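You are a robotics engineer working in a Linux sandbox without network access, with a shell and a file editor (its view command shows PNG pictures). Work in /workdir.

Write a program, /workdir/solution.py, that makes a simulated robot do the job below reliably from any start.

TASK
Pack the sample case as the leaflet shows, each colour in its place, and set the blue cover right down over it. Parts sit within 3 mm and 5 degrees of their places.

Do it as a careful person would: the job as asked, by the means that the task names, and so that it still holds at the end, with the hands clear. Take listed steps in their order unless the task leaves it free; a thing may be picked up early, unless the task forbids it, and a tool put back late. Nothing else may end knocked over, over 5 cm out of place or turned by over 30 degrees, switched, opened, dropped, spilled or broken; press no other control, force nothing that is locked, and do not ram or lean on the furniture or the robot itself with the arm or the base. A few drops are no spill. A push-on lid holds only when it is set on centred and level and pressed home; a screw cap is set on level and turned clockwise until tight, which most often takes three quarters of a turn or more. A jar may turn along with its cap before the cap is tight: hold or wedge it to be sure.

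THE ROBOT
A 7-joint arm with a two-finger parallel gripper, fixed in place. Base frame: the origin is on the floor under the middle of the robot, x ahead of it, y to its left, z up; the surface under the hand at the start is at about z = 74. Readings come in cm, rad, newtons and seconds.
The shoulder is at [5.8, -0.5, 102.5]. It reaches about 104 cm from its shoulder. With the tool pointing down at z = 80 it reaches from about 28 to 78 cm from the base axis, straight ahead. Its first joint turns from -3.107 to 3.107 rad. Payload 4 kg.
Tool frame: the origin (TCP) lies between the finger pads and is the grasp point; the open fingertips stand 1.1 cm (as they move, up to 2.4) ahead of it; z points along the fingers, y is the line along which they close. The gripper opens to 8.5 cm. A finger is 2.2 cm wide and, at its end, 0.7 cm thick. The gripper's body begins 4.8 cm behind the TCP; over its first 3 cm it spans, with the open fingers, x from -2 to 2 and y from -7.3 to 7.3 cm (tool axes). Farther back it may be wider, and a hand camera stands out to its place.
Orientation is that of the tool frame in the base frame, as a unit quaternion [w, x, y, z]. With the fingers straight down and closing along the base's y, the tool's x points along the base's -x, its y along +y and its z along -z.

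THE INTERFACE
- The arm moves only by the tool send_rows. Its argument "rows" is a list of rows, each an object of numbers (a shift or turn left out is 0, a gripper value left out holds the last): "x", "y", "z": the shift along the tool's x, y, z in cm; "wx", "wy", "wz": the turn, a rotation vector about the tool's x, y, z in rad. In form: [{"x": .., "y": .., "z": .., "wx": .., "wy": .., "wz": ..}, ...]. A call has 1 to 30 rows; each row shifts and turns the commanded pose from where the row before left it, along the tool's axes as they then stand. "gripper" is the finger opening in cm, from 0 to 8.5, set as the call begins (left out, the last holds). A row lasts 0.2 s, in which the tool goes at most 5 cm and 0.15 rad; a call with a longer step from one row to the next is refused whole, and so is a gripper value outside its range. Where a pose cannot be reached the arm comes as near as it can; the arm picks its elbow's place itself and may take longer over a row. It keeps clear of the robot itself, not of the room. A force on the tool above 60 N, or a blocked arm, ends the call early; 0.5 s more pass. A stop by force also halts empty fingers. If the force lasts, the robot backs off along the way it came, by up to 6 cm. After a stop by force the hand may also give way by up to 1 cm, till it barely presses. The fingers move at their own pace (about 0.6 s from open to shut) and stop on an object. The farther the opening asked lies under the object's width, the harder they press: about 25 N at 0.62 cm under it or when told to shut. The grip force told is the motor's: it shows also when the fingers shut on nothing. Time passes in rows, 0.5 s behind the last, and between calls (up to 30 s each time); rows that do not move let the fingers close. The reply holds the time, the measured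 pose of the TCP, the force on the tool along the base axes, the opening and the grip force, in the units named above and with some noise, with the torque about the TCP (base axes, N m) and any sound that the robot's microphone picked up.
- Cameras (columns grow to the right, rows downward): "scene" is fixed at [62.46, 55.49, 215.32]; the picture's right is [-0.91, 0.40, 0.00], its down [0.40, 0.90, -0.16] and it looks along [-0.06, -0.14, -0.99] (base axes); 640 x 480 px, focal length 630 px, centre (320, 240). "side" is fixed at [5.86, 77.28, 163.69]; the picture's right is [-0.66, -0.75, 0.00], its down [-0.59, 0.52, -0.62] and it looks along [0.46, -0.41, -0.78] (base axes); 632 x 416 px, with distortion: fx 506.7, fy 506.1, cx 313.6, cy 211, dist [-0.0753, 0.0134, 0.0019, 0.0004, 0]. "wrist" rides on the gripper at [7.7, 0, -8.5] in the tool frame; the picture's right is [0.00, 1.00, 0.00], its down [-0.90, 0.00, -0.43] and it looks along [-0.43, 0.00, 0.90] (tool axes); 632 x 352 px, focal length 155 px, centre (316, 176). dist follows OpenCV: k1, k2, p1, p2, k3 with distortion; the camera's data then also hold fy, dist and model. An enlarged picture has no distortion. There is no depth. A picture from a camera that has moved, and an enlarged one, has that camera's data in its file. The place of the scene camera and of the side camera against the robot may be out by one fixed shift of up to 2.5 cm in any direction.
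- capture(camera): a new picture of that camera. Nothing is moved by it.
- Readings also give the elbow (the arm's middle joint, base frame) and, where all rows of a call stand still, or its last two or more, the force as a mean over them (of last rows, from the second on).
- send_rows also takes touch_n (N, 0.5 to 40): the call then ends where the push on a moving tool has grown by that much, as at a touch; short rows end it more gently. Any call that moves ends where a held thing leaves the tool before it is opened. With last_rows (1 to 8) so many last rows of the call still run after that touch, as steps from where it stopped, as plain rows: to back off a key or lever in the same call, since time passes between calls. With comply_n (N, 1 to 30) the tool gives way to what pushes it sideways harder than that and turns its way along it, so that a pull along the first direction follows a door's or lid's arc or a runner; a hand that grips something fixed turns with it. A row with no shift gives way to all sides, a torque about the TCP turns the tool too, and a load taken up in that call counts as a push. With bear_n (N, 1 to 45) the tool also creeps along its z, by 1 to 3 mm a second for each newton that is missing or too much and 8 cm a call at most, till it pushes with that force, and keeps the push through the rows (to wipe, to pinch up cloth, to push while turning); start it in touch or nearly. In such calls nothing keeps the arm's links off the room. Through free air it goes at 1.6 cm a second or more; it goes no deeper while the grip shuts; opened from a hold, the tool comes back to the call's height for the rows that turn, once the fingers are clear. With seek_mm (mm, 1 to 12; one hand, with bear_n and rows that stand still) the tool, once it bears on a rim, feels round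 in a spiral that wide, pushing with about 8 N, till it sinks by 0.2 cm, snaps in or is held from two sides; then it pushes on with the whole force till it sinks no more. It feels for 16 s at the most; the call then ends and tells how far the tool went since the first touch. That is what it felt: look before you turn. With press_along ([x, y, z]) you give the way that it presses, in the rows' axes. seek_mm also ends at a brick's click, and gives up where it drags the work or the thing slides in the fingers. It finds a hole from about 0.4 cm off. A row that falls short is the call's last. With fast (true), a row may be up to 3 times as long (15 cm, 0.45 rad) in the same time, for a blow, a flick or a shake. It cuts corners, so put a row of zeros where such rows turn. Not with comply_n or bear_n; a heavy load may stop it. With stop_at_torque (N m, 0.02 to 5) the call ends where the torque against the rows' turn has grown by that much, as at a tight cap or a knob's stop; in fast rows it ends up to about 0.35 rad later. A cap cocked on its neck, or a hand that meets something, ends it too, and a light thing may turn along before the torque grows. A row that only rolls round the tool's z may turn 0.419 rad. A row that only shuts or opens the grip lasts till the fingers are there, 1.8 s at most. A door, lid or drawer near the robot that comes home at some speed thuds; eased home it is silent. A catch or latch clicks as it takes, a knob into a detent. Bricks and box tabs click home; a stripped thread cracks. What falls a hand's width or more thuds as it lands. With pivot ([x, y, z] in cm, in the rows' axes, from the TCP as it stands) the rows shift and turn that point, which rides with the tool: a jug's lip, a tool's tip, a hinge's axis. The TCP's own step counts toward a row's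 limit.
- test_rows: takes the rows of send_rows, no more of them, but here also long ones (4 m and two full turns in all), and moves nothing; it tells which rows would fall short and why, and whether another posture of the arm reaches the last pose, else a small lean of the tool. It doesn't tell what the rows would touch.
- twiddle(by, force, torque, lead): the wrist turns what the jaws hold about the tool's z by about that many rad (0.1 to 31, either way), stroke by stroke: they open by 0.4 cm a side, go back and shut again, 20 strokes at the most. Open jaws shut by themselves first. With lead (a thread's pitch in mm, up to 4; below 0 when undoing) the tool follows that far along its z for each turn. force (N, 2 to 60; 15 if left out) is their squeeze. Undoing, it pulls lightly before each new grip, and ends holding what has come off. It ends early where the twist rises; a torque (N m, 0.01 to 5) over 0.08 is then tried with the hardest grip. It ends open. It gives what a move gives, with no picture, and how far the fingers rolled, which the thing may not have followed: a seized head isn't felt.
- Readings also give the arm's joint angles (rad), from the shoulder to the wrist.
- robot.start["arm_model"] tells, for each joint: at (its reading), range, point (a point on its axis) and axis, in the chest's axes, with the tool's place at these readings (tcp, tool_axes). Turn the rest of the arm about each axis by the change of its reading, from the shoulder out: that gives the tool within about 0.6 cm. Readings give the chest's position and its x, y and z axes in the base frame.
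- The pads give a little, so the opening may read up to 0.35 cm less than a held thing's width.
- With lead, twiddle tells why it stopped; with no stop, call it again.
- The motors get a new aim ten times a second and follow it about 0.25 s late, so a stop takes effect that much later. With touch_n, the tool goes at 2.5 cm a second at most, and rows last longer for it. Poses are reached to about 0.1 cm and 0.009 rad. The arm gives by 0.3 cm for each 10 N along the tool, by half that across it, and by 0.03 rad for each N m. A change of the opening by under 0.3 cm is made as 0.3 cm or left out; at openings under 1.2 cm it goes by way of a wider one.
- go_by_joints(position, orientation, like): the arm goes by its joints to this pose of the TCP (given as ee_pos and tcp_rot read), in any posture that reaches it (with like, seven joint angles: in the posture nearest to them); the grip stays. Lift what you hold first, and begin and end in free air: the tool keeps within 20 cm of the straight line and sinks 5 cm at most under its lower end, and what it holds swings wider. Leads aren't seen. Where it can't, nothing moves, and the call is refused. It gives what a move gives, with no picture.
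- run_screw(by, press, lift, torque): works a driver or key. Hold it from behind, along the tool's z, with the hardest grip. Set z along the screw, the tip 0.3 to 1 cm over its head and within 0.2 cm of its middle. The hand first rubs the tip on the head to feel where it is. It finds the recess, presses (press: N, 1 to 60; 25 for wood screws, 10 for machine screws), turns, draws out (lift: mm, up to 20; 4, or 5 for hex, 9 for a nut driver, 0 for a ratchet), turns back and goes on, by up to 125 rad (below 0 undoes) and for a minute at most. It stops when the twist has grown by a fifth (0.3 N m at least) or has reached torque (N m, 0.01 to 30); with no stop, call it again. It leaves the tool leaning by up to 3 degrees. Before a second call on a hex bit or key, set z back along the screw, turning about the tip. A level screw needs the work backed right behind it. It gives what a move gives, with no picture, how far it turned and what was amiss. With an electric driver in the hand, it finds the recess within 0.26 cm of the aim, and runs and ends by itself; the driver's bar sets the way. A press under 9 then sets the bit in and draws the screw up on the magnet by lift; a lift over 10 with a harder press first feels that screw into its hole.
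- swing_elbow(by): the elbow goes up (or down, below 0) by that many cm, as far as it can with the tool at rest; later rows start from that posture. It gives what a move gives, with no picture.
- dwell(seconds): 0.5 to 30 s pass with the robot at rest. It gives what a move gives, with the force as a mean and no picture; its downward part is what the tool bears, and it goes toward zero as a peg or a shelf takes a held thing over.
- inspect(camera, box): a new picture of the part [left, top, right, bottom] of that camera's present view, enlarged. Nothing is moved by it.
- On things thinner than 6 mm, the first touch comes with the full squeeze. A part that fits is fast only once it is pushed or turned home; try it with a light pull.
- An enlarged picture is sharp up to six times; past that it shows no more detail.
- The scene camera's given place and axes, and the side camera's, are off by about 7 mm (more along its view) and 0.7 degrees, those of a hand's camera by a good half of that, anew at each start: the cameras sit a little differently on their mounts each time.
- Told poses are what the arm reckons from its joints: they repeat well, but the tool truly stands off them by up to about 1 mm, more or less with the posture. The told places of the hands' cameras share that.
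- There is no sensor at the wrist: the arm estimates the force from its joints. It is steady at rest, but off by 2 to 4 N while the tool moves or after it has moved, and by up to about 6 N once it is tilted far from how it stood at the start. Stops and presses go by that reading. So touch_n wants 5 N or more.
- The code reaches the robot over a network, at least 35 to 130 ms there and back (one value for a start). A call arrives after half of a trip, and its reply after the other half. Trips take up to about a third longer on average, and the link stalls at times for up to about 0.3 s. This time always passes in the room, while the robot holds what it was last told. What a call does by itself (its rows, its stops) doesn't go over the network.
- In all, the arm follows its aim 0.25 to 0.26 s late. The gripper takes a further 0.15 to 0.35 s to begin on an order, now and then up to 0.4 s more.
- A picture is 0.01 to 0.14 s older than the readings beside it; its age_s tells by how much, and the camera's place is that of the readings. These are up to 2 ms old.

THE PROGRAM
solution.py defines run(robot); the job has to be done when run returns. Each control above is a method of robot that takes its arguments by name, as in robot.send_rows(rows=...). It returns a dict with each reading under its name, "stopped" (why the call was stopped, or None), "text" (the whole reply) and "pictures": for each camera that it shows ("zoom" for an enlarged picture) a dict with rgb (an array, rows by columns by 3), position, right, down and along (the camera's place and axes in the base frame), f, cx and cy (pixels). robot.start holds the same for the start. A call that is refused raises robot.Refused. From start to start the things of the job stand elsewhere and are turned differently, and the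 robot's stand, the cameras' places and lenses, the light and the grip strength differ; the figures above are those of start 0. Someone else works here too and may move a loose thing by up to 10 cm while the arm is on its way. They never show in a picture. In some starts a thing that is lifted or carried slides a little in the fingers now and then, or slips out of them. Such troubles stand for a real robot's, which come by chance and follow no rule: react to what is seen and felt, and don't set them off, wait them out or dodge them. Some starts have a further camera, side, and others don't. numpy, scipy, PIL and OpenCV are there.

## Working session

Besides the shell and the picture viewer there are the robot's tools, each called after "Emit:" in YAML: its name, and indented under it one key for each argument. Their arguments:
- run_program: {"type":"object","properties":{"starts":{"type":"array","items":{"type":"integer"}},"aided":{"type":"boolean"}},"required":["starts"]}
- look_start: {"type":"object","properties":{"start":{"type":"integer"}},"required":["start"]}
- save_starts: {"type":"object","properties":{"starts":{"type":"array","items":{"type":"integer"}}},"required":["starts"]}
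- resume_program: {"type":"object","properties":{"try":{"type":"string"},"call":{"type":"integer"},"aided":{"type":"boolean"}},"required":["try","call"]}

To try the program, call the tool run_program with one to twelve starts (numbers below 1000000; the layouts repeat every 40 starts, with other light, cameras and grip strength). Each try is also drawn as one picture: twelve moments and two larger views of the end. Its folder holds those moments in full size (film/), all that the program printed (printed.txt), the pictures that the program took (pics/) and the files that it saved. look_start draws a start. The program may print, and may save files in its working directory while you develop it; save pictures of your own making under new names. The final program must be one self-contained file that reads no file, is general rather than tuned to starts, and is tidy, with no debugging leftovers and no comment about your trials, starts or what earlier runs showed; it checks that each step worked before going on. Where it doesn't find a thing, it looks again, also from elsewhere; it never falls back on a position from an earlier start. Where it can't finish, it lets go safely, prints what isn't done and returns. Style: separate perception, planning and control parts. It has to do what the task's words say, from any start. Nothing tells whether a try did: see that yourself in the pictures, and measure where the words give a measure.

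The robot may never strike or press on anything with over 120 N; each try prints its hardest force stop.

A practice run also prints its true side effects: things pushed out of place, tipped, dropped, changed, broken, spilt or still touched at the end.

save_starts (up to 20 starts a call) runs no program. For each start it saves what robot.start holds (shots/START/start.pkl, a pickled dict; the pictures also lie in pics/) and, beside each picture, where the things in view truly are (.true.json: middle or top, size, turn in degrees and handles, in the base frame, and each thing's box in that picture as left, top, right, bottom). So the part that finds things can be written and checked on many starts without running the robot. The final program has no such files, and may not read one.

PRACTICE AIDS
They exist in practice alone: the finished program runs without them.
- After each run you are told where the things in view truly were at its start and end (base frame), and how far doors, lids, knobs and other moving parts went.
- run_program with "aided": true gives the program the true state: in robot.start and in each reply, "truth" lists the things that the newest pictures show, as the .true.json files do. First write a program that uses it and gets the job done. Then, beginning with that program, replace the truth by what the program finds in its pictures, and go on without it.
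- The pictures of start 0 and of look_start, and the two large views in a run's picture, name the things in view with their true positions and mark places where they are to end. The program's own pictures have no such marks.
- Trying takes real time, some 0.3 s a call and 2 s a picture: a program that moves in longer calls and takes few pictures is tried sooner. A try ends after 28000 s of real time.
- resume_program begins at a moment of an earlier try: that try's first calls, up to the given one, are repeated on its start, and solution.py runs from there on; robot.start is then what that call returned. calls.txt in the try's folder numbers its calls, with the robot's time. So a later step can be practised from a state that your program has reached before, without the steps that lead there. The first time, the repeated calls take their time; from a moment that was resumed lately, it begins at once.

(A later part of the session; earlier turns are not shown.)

Emit:
run_program:
  starts: [77,95,259,383,424,469,510,552,593,635,676,718]
  aided: true

```text
start 77: the program ran to its end; ended at 635 s after 360 calls; force stops 0; side effects: none; picture: runs/022_start77/film.png
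truly, at the start (base frame, cm): sample case middle [68.6, 31.2, 76.5], turned -177.0 degrees; blue silk bobbin middle [49.7, 45.1, 76.6], turned 14.0 degrees; yellow silk bobbin middle [48.9, 65.6, 76.6], turned 106.0 degrees; red silk bobbin middle [49.6, 38.3, 76.6], turned 108.0 degrees; green silk bobbin middle [49.2, 33.3, 76.6], turned -3.0 degrees; orange silk bobbin middle [53.0, 60.2, 76.6], turned 147.0 degrees; purple silk bobbin middle [50.6, 27.4, 76.6], turned -119.0 degrees; pink wool card middle [70.7, 8.5, 77.3], turned -90.0 degrees; teal wool card middle [61.7, 8.5, 77.3], turned -90.0 degrees; cream wool card middle [75.2, 8.5, 77.3], turned -90.0 degrees; brown wool card middle [66.2, 8.5, 77.3], turned -90.0 degrees; green braid reel middle [66.8, -11.4, 75.0], turned -5.0 degrees; red braid reel middle [50.5, 15.5, 75.0], turned -164.0 degrees; case cover middle [74.2, 65.1, 78.6], turned 61.0 degrees
truly, at the end (base frame, cm): sample case middle [68.7, 31.2, 76.5], turned -177.0 degrees; blue silk bobbin middle [78.4, 27.0, 77.8], turned -58.0 degrees; yellow silk bobbin middle [74.6, 26.7, 77.8], turned 64.0 degrees; red silk bobbin middle [70.8, 26.6, 77.8], turned 68.0 degrees; green silk bobbin middle [67.0, 26.3, 77.8], turned -35.0 degrees; orange silk bobbin middle [63.3, 26.1, 77.8], turned 100.0 degrees; purple silk bobbin middle [59.5, 25.9, 77.8], turned -130.0 degrees; pink wool card middle [76.3, 37.6, 78.0], turned -177.0 degrees; teal wool card middle [76.5, 35.2, 78.0], turned -177.0 degrees; cream wool card middle [76.6, 32.8, 78.0], turned -177.0 degrees; brown wool card middle [76.7, 30.4, 78.0], turned -177.0 degrees; green braid reel middle [68.4, 34.0, 77.6], turned 29.0 degrees; red braid reel middle [60.8, 33.6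, 77.6], turned -130.0 degrees; case cover middle [68.7, 31.2, 79.8], turned 3.0 degrees
The case is packed and covered.

start 95: the program ran to its end; ended at 564 s after 344 calls; force stops 0; side effects: none; picture: runs/022_start95/film.png
truly, at the start (base frame, cm): sample case middle [49.6, 14.8, 76.5], turned -171.0 degrees; blue silk bobbin middle [44.0, 43.8, 76.6], turned 31.0 degrees; yellow silk bobbin middle [35.1, 45.8, 76.6], turned -55.0 degrees; red silk bobbin middle [29.8, 29.2, 76.6], turned -27.0 degrees; green silk bobbin middle [63.9, 28.4, 76.6], turned -118.0 degrees; orange silk bobbin middle [45.2, 55.6, 76.6], turned -170.0 degrees; purple silk bobbin middle [30.6, 20.8, 76.6], turned -56.0 degrees; pink wool card middle [50.8, -1.5, 77.3], turned -90.0 degrees; teal wool card middle [41.8, -1.5, 77.3], turned -90.0 degrees; cream wool card middle [55.3, -1.5, 77.3], turned -90.0 degrees; brown wool card middle [46.3, -1.5, 77.3], turned -90.0 degrees; green braid reel middle [37.1, -13.0, 75.0], turned 178.0 degrees; red braid reel middle [50.0, -11.9, 75.0], turned 60.0 degrees; case cover middle [58.1, 49.3, 78.6], turned -84.0 degrees; leaflet middle [83.8, 12.3, 87.3], turned -95.0 degrees
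truly, at the end (base frame, cm): sample case middle [49.6, 14.9, 76.5], turned -171.0 degrees; blue silk bobbin middle [59.8, 11.8, 77.8], turned -4.0 degrees; yellow silk bobbin middle [56.1, 11.2, 77.8], turned -112.0 degrees; red silk bobbin middle [52.2, 10.6, 77.8], turned -67.0 degrees; green silk bobbin middle [48.5, 10.0, 77.8], turned -139.0 degrees; orange silk bobbin middle [44.8, 9.3, 77.8], turned -178.0 degrees; purple silk bobbin middle [41.1, 8.8, 77.8], turned -91.0 degrees; pink wool card middle [56.5, 22.1, 78.0], turned 10.0 degrees; teal wool card middle [56.9, 19.8, 78.0], turned 9.0 degrees; cream wool card middle [57.3, 17.4, 78.0], turned 9.0 degrees; brown wool card middle [57.7, 15.0, 78.0], turned 9.0 degrees; green braid reel middle [49.1, 17.6, 77.6], turned -128.0 degrees; red braid reel middle [41.5, 16.4, 77.6], turned 100.0 degrees; case cover middle [49.7, 15.0, 79.8], turned 9.0 degrees
The case is packed and covered.

start 259: the program ran to its end; ended at 574 s after 338 calls; force stops 0; side effects: none; picture: runs/022_start259/film.png
truly, at the start (base frame, cm): sample case middle [48.4, 16.1, 76.5], turned -97.0 degrees; blue silk bobbin middle [42.5, 34.1, 76.6], turned -33.0 degrees; yellow silk bobbin middle [36.5, 53.1, 76.6], turned -48.0 degrees; red silk bobbin middle [61.7, 8.1, 76.6], turned -84.0 degrees; green silk bobbin middle [52.9, 42.3, 76.6], turned 39.0 degrees; orange silk bobbin middle [34.6, 62.7, 76.6], turned -101.0 degrees; purple silk bobbin middle [63.2, 42.0, 76.6], turned -172.0 degrees; pink wool card middle [50.7, -1.5, 77.3], turned -90.0 degrees; teal wool card middle [41.7, -1.5, 77.3], turned -90.0 degrees; cream wool card middle [55.2, -1.5, 77.3], turned -90.0 degrees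; brown wool card middle [46.2, -1.5, 77.3], turned -90.0 degrees; green braid reel middle [32.6, 7.4, 75.0], turned -2.0 degrees; red braid reel middle [32.0, -12.1, 75.0], turned 43.0 degrees; case cover middle [57.8, 56.2, 78.6], turned -11.0 degrees
truly, at the end (base frame, cm): sample case middle [48.4, 16.1, 76.5], turned -97.0 degrees; blue silk bobbin middle [54.3, 24.9, 77.8], turned -53.0 degrees; yellow silk bobbin middle [53.8, 21.2, 77.8], turned -36.0 degrees; red silk bobbin middle [53.3, 17.4, 77.8], turned -46.0 degrees; green silk bobbin middle [52.8, 13.6, 77.8], turned 60.0 degrees; orange silk bobbin middle [52.4, 9.8, 77.8], turned -100.0 degrees; purple silk bobbin middle [51.9, 6.1, 77.8], turned -155.0 degrees; pink wool card middle [43.4, 24.7, 78.0], turned 83.0 degrees; teal wool card middle [45.9, 24.4, 78.0], turned 83.0 degrees; cream wool card middle [48.2, 24.1, 78.0], turned 83.0 degrees; brown wool card middle [50.6, 23.8, 78.0], turned 83.0 degrees; green braid reel middle [45.6, 16.3, 77.6], turned 82.0 degrees; red braid reel middle [44.7, 8.7, 77.6], turned 37.0 degrees; case cover middle [48.5, 16.1, 79.8], turned 83.0 degrees
The case is packed and covered.

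start 383: the program ran to its end; ended at 710 s after 444 calls; force stops 0; side effects: none; picture: runs/022_start383/film.png
truly, at the start (base frame, cm): sample case middle [53.3, 31.1, 76.5], turned 92.0 degrees; blue silk bobbin middle [37.8, 24.9, 76.6], turned -11.0 degrees; yellow silk bobbin middle [72.4, 49.2, 76.6], turned 3.0 degrees; red silk bobbin middle [43.8, 11.6, 76.6], turned 89.0 degrees; green silk bobbin middle [35.3, 41.9, 76.6], turned 36.0 degrees; orange silk bobbin middle [40.1, 34.1, 76.6], turned 174.0 degrees; purple silk bobbin middle [67.5, 30.3, 76.6], turned -91.0 degrees; pink wool card middle [55.8, 3.5, 77.3], turned -90.0 degrees; teal wool card middle [46.8, 3.5, 77.3], turned -90.0 degrees; cream wool card middle [60.2, 3.5, 77.3], turned -90.0 degrees; brown wool card middle [51.3, 3.5, 77.3], turned -90.0 degrees; green braid reel middle [69.6, -8.8, 75.0], turned -164.0 degrees; red braid reel middle [58.5, -7.0, 75.0], turned 64.0 degrees; case cover middle [47.7, 62.7, 78.6], turned -56.0 degrees
truly, at the end (base frame, cm): sample case middle [53.2, 31.1, 76.5], turned 92.0 degrees; blue silk bobbin middle [48.8, 21.4, 77.8], turned -20.0 degrees; yellow silk bobbin middle [48.7, 25.3, 77.8], turned -132.0 degrees; red silk bobbin middle [48.6, 29.1, 77.8], turned 44.0 degrees; green silk bobbin middle [48.4, 32.8, 77.8], turned 51.0 degrees; orange silk bobbin middle [48.3, 36.7, 77.8], turned -153.0 degrees; purple silk bobbin middle [48.2, 40.4, 77.8], turned -42.0 degrees; pink wool card middle [59.4, 23.4, 78.0], turned -88.0 degrees; teal wool card middle [57.1, 23.2, 78.0], turned -88.0 degrees; cream wool card middle [54.7, 23.1, 78.0], turned -88.0 degrees; brown wool card middle [52.3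, 23.1, 78.0], turned -88.0 degrees; green braid reel middle [56.1, 31.4, 77.6], turned -57.0 degrees; red braid reel middle [55.8, 39.1, 77.6], turned 110.0 degrees; case cover middle [53.2, 31.2, 79.8], turned -88.0 degrees; leaflet middle [82.0, 20.3, 87.3], turned -91.0 degrees
Setback: the red reel has moved.
The case is packed and covered.

start 424: the program ran to its end; ended at 518 s after 329 calls; force stops 0; side effects: none; picture: runs/022_start424/film.png
truly, at the start (base frame, cm): sample case middle [53.6, 25.2, 76.5], turned 105.0 degrees; blue silk bobbin middle [39.6, 59.7, 76.6], turned 129.0 degrees; yellow silk bobbin middle [30.4, 32.2, 76.6], turned 5.0 degrees; red silk bobbin middle [33.8, 18.2, 76.6], turned -31.0 degrees; green silk bobbin middle [30.7, 41.4, 76.6], turned 156.0 degrees; orange silk bobbin middle [30.1, 49.4, 76.6], turned 107.0 degrees; purple silk bobbin middle [36.4, 32.9, 76.6], turned -40.0 degrees; pink wool card middle [50.7, 3.5, 77.3], turned -90.0 degrees; teal wool card middle [41.7, 3.5, 77.3], turned -90.0 degrees; cream wool card middle [55.2, 3.5, 77.3], turned -90.0 degrees; brown wool card middle [46.2, 3.5, 77.3], turned -90.0 degrees; green braid reel middle [52.3, -9.3, 75.0], turned 94.0 degrees; red braid reel middle [38.1, -12.2, 75.0], turned -43.0 degrees; case cover middle [56.5, 58.1, 78.6], turned -85.0 degrees; leaflet middle [78.8, 17.6, 87.3], turned -93.0 degrees
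truly, at the end (base frame, cm): sample case middle [53.7, 25.3, 76.5], turned 105.0 degrees; blue silk bobbin middle [51.6, 14.9, 77.8], turned 80.0 degrees; yellow silk bobbin middle [50.6, 18.6, 77.8], turned 30.0 degrees; red silk bobbin middle [49.6, 22.3, 77.8], turned 24.0 degrees; green silk bobbin middle [48.6, 25.9, 77.8], turned -172.0 degrees; orange silk bobbin middle [47.6, 29.6, 77.8], turned 120.0 degrees; purple silk bobbin middle [46.6, 33.3, 77.8], turned -8.0 degrees; pink wool card middle [61.6, 19.2, 78.0], turned -75.0 degrees; teal wool card middle [59.2, 18.5, 78.0], turned -74.0 degrees; cream wool card middle [57.0, 17.9, 78.0], turned -75.0 degrees; brown wool card middle [54.7, 17.3, 78.0], turned -75.0 degrees; green braid reel middle [56.3, 26.3, 77.6], turned -176.0 degrees; red braid reel middle [54.3, 33.6, 77.6], turned 32.0 degrees; case cover middle [53.7, 25.4, 79.8], turned -75.0 degrees; leaflet middle [78.8, 17.6, 87.3], turned -93.0 degrees
The case is packed and covered.

start 469: the program ran to its end; ended at 718 s after 441 calls; force stops 0; side effects: none; picture: runs/022_start469/film.png
truly, at the start (base frame, cm): sample case middle [52.9, 24.4, 76.5], turned 168.0 degrees; blue silk bobbin middle [46.3, 41.0, 76.6], turned 87.0 degrees; yellow silk bobbin middle [42.0, 46.6, 76.6], turned 76.0 degrees; red silk bobbin middle [41.1, 52.9, 76.6], turned -177.0 degrees; green silk bobbin middle [38.7, 40.3, 76.6], turned -165.0 degrees; orange silk bobbin middle [35.6, 57.1, 76.6], turned 42.0 degrees; purple silk bobbin middle [45.6, 58.3, 76.6], turned 110.0 degrees; pink wool card middle [55.7, 8.5, 77.3], turned -90.0 degrees; teal wool card middle [46.7, 8.5, 77.3], turned -90.0 degrees;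 cream wool card middle [60.2, 8.5, 77.3], turned -90.0 degrees; brown wool card middle [51.2, 8.5, 77.3], turned -90.0 degrees; green braid reel middle [40.6, -2.4, 75.0], turned -139.0 degrees; red braid reel middle [53.7, -2.4, 75.0], turned -40.0 degrees; case cover middle [64.5, 55.5, 78.6], turned -104.0 degrees
truly, at the end (base frame, cm): sample case middle [53.2, 24.1, 76.5], turned 168.0 degrees; blue silk bobbin middle [61.5, 17.6, 77.8], turned 61.0 degrees; yellow silk bobbin middle [57.8, 18.3, 77.8], turned 44.0 degrees; red silk bobbin middle [54.1, 19.1, 77.8], turned 125.0 degrees; green silk bobbin middle [50.3, 19.9, 77.8], turned 97.0 degrees; orange silk bobbin middle [46.7, 20.6, 77.8], turned -21.0 degrees; purple silk bobbin middle [42.9, 21.3, 77.8], turned 25.0 degrees; pink wool card middle [62.2, 28.3, 78.0], turned 169.0 degrees; teal wool card middle [61.7, 26.0, 78.0], turned 169.0 degrees; cream wool card middle [61.2, 23.7, 78.0], turned 168.0 degrees; brown wool card middle [60.7, 21.3, 78.0], turned 169.0 degrees; green braid reel middle [53.6, 26.9, 77.6], turned -153.0 degrees; red braid reel middle [46.1, 28.4, 77.6], turned -7.0 degrees; case cover middle [53.2, 24.0, 79.8], turned 168.0 degrees
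Setback: the green reel has moved.
Setback: the fingers missed the green reel.
Setback: the green reel has moved.
The case is packed and covered.

start 510: the program ran to its end; ended at 628 s after 358 calls; force stops 0; side effects: none; picture: runs/022_start510/film.png
truly, at the start (base frame, cm): sample case middle [67.5, 22.4, 76.5], turned -50.0 degrees; blue silk bobbin middle [45.2, 39.1, 76.6], turned 20.0 degrees; yellow silk bobbin middle [44.6, 48.9, 76.6], turned -174.0 degrees; red silk bobbin middle [47.7, 17.1, 76.6], turned 23.0 degrees; green silk bobbin middle [51.2, 71.4, 76.6], turned -61.0 degrees; orange silk bobbin middle [45.9, 27.9, 76.6], turned -161.0 degrees; purple silk bobbin middle [58.6, 41.0, 76.6], turned 10.0 degrees; pink wool card middle [65.8, 3.5, 77.3], turned -90.0 degrees; teal wool card middle [56.8, 3.5, 77.3], turned -90.0 degrees; cream wool card middle [70.3, 3.5, 77.3], turned -90.0 degrees; brown wool card middle [61.3, 3.5, 77.3], turned -90.0 degrees; green braid reel middle [59.3, -12.4, 75.0], turned -142.0 degrees; red braid reel middle [84.1, 0.6, 75.0], turned 136.0 degrees; case cover middle [73.6, 56.2, 78.6], turned -72.0 degrees
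truly, at the end (base frame, cm): sample case middle [67.5, 22.4, 76.5], turned -50.0 degrees; blue silk bobbin middle [65.1, 32.7, 77.8], turned 6.0 degrees; yellow silk bobbin middle [67.5, 29.7, 77.8], turned 101.0 degrees; red silk bobbin middle [69.9, 26.8, 77.8], turned -73.0 degrees; green silk bobbin middle [72.4, 23.9, 77.8], turned -170.0 degrees; orange silk bobbin middle [74.7, 21.0, 77.8], turned -169.0 degrees; purple silk bobbin middle [77.1, 18.1, 77.8], turned -38.0 degrees; pink wool card middle [57.8, 24.6, 78.0], turned 130.0 degrees; teal wool card middle [59.6, 26.2, 78.0], turned 130.0 degrees; cream wool card middle [61.5, 27.8, 78.0], turned 130.0 degrees; brown wool card middle [63.3, 29.3, 78.0], turned 130.0 degrees; green braid reel middle [65.5, 20.5, 77.6], turned 168.0 degrees; red braid reel middle [70.3, 14.6, 77.6], turned 116.0 degrees; case cover middle [67.5, 22.4, 80.0], turned -50.0 degrees; leaflet middle [97.4, 30.7, 87.3], turned -89.0 degrees
The case is packed and covered.

start 552: the program ran to its end; ended at 727 s after 410 calls; force stops 0; side effects: none; picture: runs/022_start552/film.png
truly, at the start (base frame, cm): sample case middle [70.3, 14.3, 76.5], turned -82.0 degrees; blue silk bobbin middle [57.0, 1.8, 76.6], turned 58.0 degrees; yellow silk bobbin middle [46.5, 52.5, 76.6], turned -47.0 degrees; red silk bobbin middle [49.4, 12.3, 76.6], turned -6.0 degrees; green silk bobbin middle [45.3, 17.7, 76.6], turned -64.0 degrees; orange silk bobbin middle [50.2, 24.4, 76.6], turned 165.0 degrees; purple silk bobbin middle [56.1, 16.4, 76.6], turned -78.0 degrees; pink wool card middle [65.7, -6.5, 77.3], turned -90.0 degrees; teal wool card middle [56.7, -6.5, 77.3], turned -90.0 degrees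; cream wool card middle [70.2, -6.5, 77.3], turned -90.0 degrees; brown wool card middle [61.2, -6.5, 77.3], turned -90.0 degrees; green braid reel middle [72.9, -25.9, 75.0], turned 117.0 degrees; red braid reel middle [56.4, -19.1, 75.0], turned -141.0 degrees; case cover middle [61.3, 48.8, 78.6], turned -106.0 degrees
truly, at the end (base frame, cm): sample case middle [70.4, 14.3, 76.5], turned -82.0 degrees; blue silk bobbin middle [73.7, 24.3, 77.8], turned 37.0 degrees; yellow silk bobbin middle [74.2, 20.6, 77.8], turned -19.0 degrees; red silk bobbin middle [74.7, 16.9, 77.8], turned -24.0 degrees; green silk bobbin middle [75.3, 13.0, 77.8], turned 140.0 degrees; orange silk bobbin middle [75.8, 9.3, 77.8], turned 120.0 degrees; purple silk bobbin middle [76.3, 5.6, 77.8], turned -116.0 degrees; pink wool card middle [63.3, 21.5, 78.0], turned 98.0 degrees; teal wool card middle [65.7, 21.7, 78.0], turned 98.0 degrees; cream wool card middle [68.1, 22.1, 78.0], turned 98.0 degrees; brown wool card middle [70.5, 22.4, 78.0], turned 98.0 degrees; green braid reel middle [67.7, 13.7, 77.6], turned -176.0 degrees; red braid reel middle [68.7, 6.2, 77.6], turned -149.0 degrees; case cover middle [70.4, 14.3, 79.8], turned -82.0 degrees; leaflet middle [95.6, 9.2, 87.3], turned -82.0 degrees
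Setback: the fingers met something on their way to the green reel.
Setback: the green reel has moved.
Setback: the top of the cream card was not where it was seen.
The case is packed and covered.

start 593: the program ran to its end; ended at 571 s after 356 calls; force stops 0; side effects: none; picture: runs/022_start593/film.png
truly, at the start (base frame, cm): sample case middle [53.5, 17.9, 76.5], turned 177.0 degrees; blue silk bobbin middle [44.0, 45.7, 76.6], turned -160.0 degrees; yellow silk bobbin middle [29.8, 48.9, 76.6], turned 14.0 degrees; red silk bobbin middle [68.5, 46.3, 76.6], turned -41.0 degrees; green silk bobbin middle [50.8, 43.7, 76.6], turned -25.0 degrees; orange silk bobbin middle [52.3, 30.0, 76.6], turned -77.0 degrees; purple silk bobbin middle [41.7, 33.9, 76.6], turned -36.0 degrees; pink wool card middle [50.7, 3.5, 77.3], turned -90.0 degrees; teal wool card middle [41.7, 3.5, 77.3], turned -90.0 degrees; cream wool card middle [55.2, 3.5, 77.3], turned -90.0 degrees; brown wool card middle [46.2, 3.5, 77.3], turned -90.0 degrees; green braid reel middle [47.8, -8.1, 75.0], turned 46.0 degrees; red braid reel middle [70.7, -11.8, 75.0], turned -96.0 degrees; case cover middle [50.9, 59.7, 78.6], turned 179.0 degrees
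truly, at the end (base frame, cm): sample case middle [53.6, 17.8, 76.5], turned 177.0 degrees; blue silk bobbin middle [62.9, 12.7, 77.8], turned 153.0 degrees; yellow silk bobbin middle [59.0, 12.8, 77.8], turned -31.0 degrees; red silk bobbin middle [55.3, 13.1, 77.8], turned -136.0 degrees; green silk bobbin middle [51.4, 13.2, 77.8], turned -50.0 degrees; orange silk bobbin middle [47.7, 13.4, 77.8], turned -91.0 degrees; purple silk bobbin middle [43.8, 13.6, 77.8], turned -65.0 degrees; pink wool card middle [61.8, 23.4, 78.0], turned 177.0 degrees; teal wool card middle [61.7, 21.1, 78.0], turned 177.0 degrees; cream wool card middle [61.6, 18.7, 78.0], turned 177.0 degrees; brown wool card middle [61.5, 16.3, 78.0], turned 177.0 degrees; green braid reel middle [53.5, 20.6, 77.6], turned 73.0 degrees; red braid reel middle [46.0, 21.0, 77.6], turned -52.0 degrees; case cover middle [53.6, 17.8, 79.8], turned 177.0 degrees
The case is packed and covered.

start 635: the program ran to its end; ended at 604 s after 369 calls; force stops 0; side effects: none; picture: runs/022_start635/film.png
truly, at the start (base frame, cm): sample case middle [64.6, 22.1, 76.5], turned 154.0 degrees; blue silk bobbin middle [38.4, 35.7, 76.6], turned -90.0 degrees; yellow silk bobbin middle [41.6, 28.2, 76.6], turned 107.0 degrees; red silk bobbin middle [46.3, 47.6, 76.6], turned -32.0 degrees; green silk bobbin middle [47.1, 62.8, 76.6], turned -17.0 degrees; orange silk bobbin middle [43.8, 39.0, 76.6], turned -28.0 degrees; purple silk bobbin middle [52.0, 45.6, 76.6], turned -3.0 degrees; pink wool card middle [60.7, -1.5, 77.3], turned -90.0 degrees; teal wool card middle [51.7, -1.5, 77.3], turned -90.0 degrees; cream wool card middle [65.2, -1.5, 77.3], turned -90.0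 degrees; brown wool card middle [56.2, -1.5, 77.3], turned -90.0 degrees; green braid reel middle [42.7, 4.1, 75.0], turned 33.0 degrees; red braid reel middle [61.7, -10.8, 75.0], turned 147.0 degrees; case cover middle [70.2, 53.1, 78.6], turned -91.0 degrees
truly, at the end (base frame, cm): sample case middle [64.7, 22.1, 76.5], turned 154.0 degrees; blue silk bobbin middle [71.2, 13.8, 77.8], turned -112.0 degrees; yellow silk bobbin middle [67.8, 15.5, 77.8], turned 59.0 degrees; red silk bobbin middle [64.4, 17.0, 77.8], turned -76.0 degrees; green silk bobbin middle [61.0, 18.7, 77.8], turned -102.0 degrees; orange silk bobbin middle [57.6, 20.4, 77.8], turned -90.0 degrees; purple silk bobbin middle [54.1, 22.0, 77.8], turned -68.0 degrees; pink wool card middle [74.6, 24.0, 78.0], turned -26.0 degrees; teal wool card middle [73.5, 21.9, 78.0], turned 154.0 degrees; cream wool card middle [72.4, 19.8, 78.0], turned -26.0 degrees; brown wool card middle [71.3, 17.6, 78.0], turned -26.0 degrees; green braid reel middle [65.8, 24.8, 77.6], turned 38.0 degrees; red braid reel middle [59.0, 28.1, 77.6], turned -148.0 degrees; case cover middle [64.8, 22.2, 79.8], turned -26.0 degrees; leaflet middle [92.3, 25.5, 87.3], turned -88.0 degrees
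The case is packed and covered.

start 676: the program ran to its end; ended at 723 s after 403 calls; force stops 0; side effects: none; picture: runs/022_start676/film.png
truly, at the start (base frame, cm): sample case middle [47.0, 11.9, 76.5], turned -90.0 degrees; blue silk bobbin middle [70.0, 24.8, 76.6], turned -70.0 degrees; yellow silk bobbin middle [53.3, 30.8, 76.6], turned 72.0 degrees; red silk bobbin middle [41.0, 48.6, 76.6], turned -145.0 degrees; green silk bobbin middle [48.5, 34.2, 76.6], turned 176.0 degrees; orange silk bobbin middle [52.5, 42.0, 76.6], turned -37.0 degrees; purple silk bobbin middle [42.0, 39.3, 76.6], turned 131.0 degrees; pink wool card middle [60.7, -6.5, 77.3], turned -90.0 degrees; teal wool card middle [51.8, -6.5, 77.3], turned -90.0 degrees; cream wool card middle [65.2, -6.5, 77.3], turned -90.0 degrees; brown wool card middle [56.2, -6.5, 77.3], turned -90.0 degrees; green braid reel middle [47.2, -17.9, 75.0], turned 141.0 degrees; red braid reel middle [75.6, -8.4, 75.0], turned -42.0 degrees; case cover middle [65.0, 42.5, 78.6], turned -91.0 degrees
truly, at the end (base frame, cm): sample case middle [47.1, 12.0, 76.5], turned -90.0 degrees; blue silk bobbin middle [51.7, 21.6, 77.8], turned -114.0 degrees; yellow silk bobbin middle [51.7, 17.8, 77.8], turned 132.0 degrees; red silk bobbin middle [51.8, 14.0, 77.8], turned -133.0 degrees; green silk bobbin middle [51.8, 10.2, 77.8], turned -140.0 degrees; orange silk bobbin middle [51.9, 6.4, 77.8], turned 33.0 degrees; purple silk bobbin middle [51.9, 2.6, 77.8], turned 161.0 degrees; pink wool card middle [41.0, 20.0, 78.0], turned 91.0 degrees; teal wool card middle [43.5, 20.0, 78.0], turned 91.0 degrees; cream wool card middle [45.9, 20.0, 78.0], turned 91.0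 degrees; brown wool card middle [48.2, 20.0, 78.0], turned 90.0 degrees; green braid reel middle [44.4, 11.8, 77.6], turned -138.0 degrees; red braid reel middle [44.4, 4.3, 77.6], turned -133.0 degrees; case cover middle [47.0, 12.0, 79.8], turned -90.0 degrees
Setback: the fingers missed the green reel.
Setback: the green reel has moved.
The case is packed and covered.

start 718: the program ran to its end; ended at 772 s after 458 calls; force stops 0; side effects: none; picture: runs/022_start718/film.png
truly, at the start (base frame, cm): sample case middle [59.4, 26.0, 76.5], turned 98.0 degrees; blue silk bobbin middle [42.9, 22.6, 76.6], turned 18.0 degrees; yellow silk bobbin middle [41.2, 29.1, 76.6], turned -138.0 degrees; red silk bobbin middle [52.4, 47.8, 76.6], turned -10.0 degrees; green silk bobbin middle [39.3, 5.8, 76.6], turned 44.0 degrees; orange silk bobbin middle [40.4, 45.7, 76.6], turned -101.0 degrees; purple silk bobbin middle [43.4, 62.7, 76.6], turned 173.0 degrees; pink wool card middle [60.7, -1.5, 77.3], turned -90.0 degrees; teal wool card middle [51.8, -1.5, 77.3], turned -90.0 degrees; cream wool card middle [65.2, -1.5, 77.3], turned -90.0 degrees; brown wool card middle [56.2, -1.5, 77.3], turned -90.0 degrees; green braid reel middle [67.0, -11.1, 75.0], turned 60.0 degrees; red braid reel middle [55.2, -25.6, 75.0], turned -4.0 degrees; case cover middle [72.9, 58.8, 78.6], turned 131.0 degrees; leaflet middle [86.4, 10.3, 87.3], turned -94.0 degrees
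truly, at the end (base frame, cm): sample case middle [59.4, 26.0, 76.5], turned 98.0 degrees; blue silk bobbin middle [56.1, 16.0, 77.8], turned 14.0 degrees; yellow silk bobbin middle [55.5, 19.8, 77.8], turned -102.0 degrees; red silk bobbin middle [55.0, 23.5, 77.8], turned 25.0 degrees; green silk bobbin middle [54.5, 27.3, 77.8], turned 112.0 degrees; orange silk bobbin middle [53.9, 31.1, 77.8], turned -73.0 degrees; purple silk bobbin middle [53.5, 34.8, 77.8], turned -159.0 degrees; pink wool card middle [66.4, 18.9, 78.0], turned 97.0 degrees; teal wool card middle [64.1, 18.5, 78.0], turned 98.0 degrees; brown wool card middle [59.3, 17.9, 78.0], turned 98.0 degrees; red braid reel middle [61.2, 34.1, 77.6], turned 64.0 degrees; case cover middle [59.5, 26.0, 79.8], turned 98.0 degrees; leaflet middle [86.4, 10.3, 87.3], turned -94.0 degrees
Setback: what the fingers held has slipped out.
Setback: what the fingers held has slipped out.
Setback: the pink card has moved.
The case is packed and covered.
```

```bash
cd /workdir && ls runs | tail -30 && python3 dev/sum.py runs/022_start* 2>&1 | head -150
```

```text
019_start25
019_start26
019_start27
020_start12
020_start13
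020_start27
020_start34
020_start37
020_start39
021_start136
021_start177
021_start218
021_start259
021_start301
021_start342
021_start54
021_start77
021_start95
022_start259
022_start383
022_start424
022_start469
022_start510
022_start552
022_start593
022_start635
022_start676
022_start718
022_start77
022_start95
runs/022_start259  |blbo~ |yebo |rebos |grbos |orbos |pubos |brca |crca |teca |pica
    L355   seated pink card False sup 0.89 view 0.90 col 0.88 [-0.  0.  0.  0.  0. -0.] truth-err [0.02  0.009 0.116] tilt 0
    |grre |rere |coe~ END real 579 cpu 48
runs/022_start383  |blbo~ |yebo(-25) |rebos |grbos |orbo |pubos |brca
    L249 the red reel has moved  Frere f- f(0.79 lean 0.01 tilt 0 e 0.1)~ |brca |crca |tecas |picas
    L398   seated pink card False sup 0.88 view 0.86 col 0.88 [-0.     0.     0.     0.     0.     3.142] truth-err [-0.028 -0.07   0.057] tilt 0
    |grre |rere STRte STRbr
    L509   seated blue bobbin False sup 0.77 view 0.67 col 0.83 [-0.003 -0.001 -0.014 -0.017  0.    -0.   ] truth-err [-0.072 -0.075  0.051] tilt 0
    f- Fblbo f(0.66 lean 0.02 tilt 0 e 0.0) |blbos |coe~ END real 727 cpu 86
runs/022_start424  |blbos |yebo |rebo |grbo |orbos |pubo |brcas |crca |tecae |pica |grre |rere |co(-25) END real 529 cpu 47
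runs/022_start469  |blbo~s |yebos |rebos |grbo STOP |grbos |orbos |pubos |brca |crcas |teca |pica
    L368   seated pink card False sup 0.80 view 1.00 col 0.73 [ 0.  0.  0. -0. -0.  0.] truth-err [ 0.093 -0.022  0.013] tilt 0
    |grre(-45)
    L385 the green reel has moved  Fgrre f- f(0.82 lean 0.01 tilt 0 e 0.1)~ |grre
    L432 the fingers missed the green reel  |grre
    L447 the green reel has moved  Fgrre f(0.79 lean 0.02 tilt 0 e 0.0) |grre |rere STRcr |co(-30) END real 726 cpu 77
runs/022_start510  |blbo |yebo |rebo |grbo(-30) |orbo |pubo Fca |brca |crca |teca |pica |grre |rere STRte STRte~~ |co(-40)e END real 659 cpu 64
runs/022_start552  |blbos |yebo |rebo |grbo |orbo |pubo |brca |crca |teca |pica
    L363   seated pink card False sup 0.85 view 0.90 col 0.95 [-0. -0.  0. -0. -0.  0.] truth-err [-0.02  -0.041  0.101] tilt 0
    |grre
    L381 the fingers met something on their way to the green reel  |grre
    L397 the green reel has moved  |grre |rere STRcr
    L487 the top of the cream card was not where it was seen  STRcr~ STRcr |co END real 734 cpu 72
runs/022_start593  |blbo |yebos |rebos |grbos |orbos |pubos |brca |crca |teca |pica |grre |rere
    L425   seated pink card False sup 0.74 view 0.91 col 0.95 [ 0.027 -0.031  0.072 -0.006  0.001  0.003] truth-err [ 0.049 -0.054  0.047] tilt 0
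    f(0.79 lean 0.03 tilt 0 e 0.1) STRte STRbr |coe END real 605 cpu 56
runs/022_start635  |blbo~s |yebos |rebos |grbos |orbos |puboss |brca |crca |tecae |picae
    L389   seated pink card False sup 0.86 view 0.76 col 0.89 [ 0.  0.  0.  0. -0. -0.] truth-err [0.091 0.022 0.042] tilt 0
    |grre |rere |co(-40)e END real 635 cpu 53
runs/022_start676  |blbos |yebo |rebo |grbos |orbo |pubos |brca |crcas |teca |pica
    L368   seated pink card False sup 0.67 view 0.88 col 0.87 [ 0. -0.  0.  0. -0.  0.] truth-err [ 0.007 -0.017  0.148] tilt 0
    |grre
    L391 the fingers missed the green reel  |grre
    L406 the green reel has moved  Fgrre f(0.90 lean 0.01 tilt 0 e 0.1)~ |grre |rere STRbr |co END real 725 cpu 60
runs/022_start718  |blbo~s |yebos |rebos |grbo |orbo |pubos |brca |crca |teca |pica
  L347 REAL-SLIP Fpica f(0.83 lean 1.60 tilt 90 e 0.1) |pica STOP
  L382 REAL-SLIP Fpica f(0.90 lean 1.53 tilt 90 e 0.1) |pica STOP |pica
    L432 the pink card has moved  |pica STOP |pica |grre |rere
    L559   seated yellow bobbin False sup 0.84 view 0.68 col 0.67 [ 0.007  0.02  -0.071 -0.013 -0.007  0.   ] truth-err [-0.066 -0.113  0.001] tilt 0
   ~ f(0.74 lean 0.03 tilt 0 e 0.1) |co(-40)e END real 759 cpu 83
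runs/022_start77  |blbo~ |yebos |rebos |grbos |orbos |pubo |brca
    L272   seated brown card False sup 0.94 view 0.93 col 1.00 [-0.  0. -0.  0.  0.  0.] truth-err [ 0.033  0.073 -0.015] tilt 1
    |crca
    L309   seated cream card False sup 0.81 view 0.93 col 0.37 [ 0.  0. -0. -0. -0.  0.] truth-err [0.105 0.059 0.002] tilt 0
    |teca(-25) |pica(-25)s
    L378   seated pink card False sup 0.74 view 0.93 col 0.93 [ 0.  0.  0. -0. -0. -0.] truth-err [0.113 0.105 0.047] tilt 0
    |grre |rere |co(-50)~ END real 654 cpu 55
runs/022_start95  |blbo |yebo |rebos |grbos |orbos |pubo |brca |crca |teca |pica |grre |rere STRcr |co END real 590 cpu 49
```

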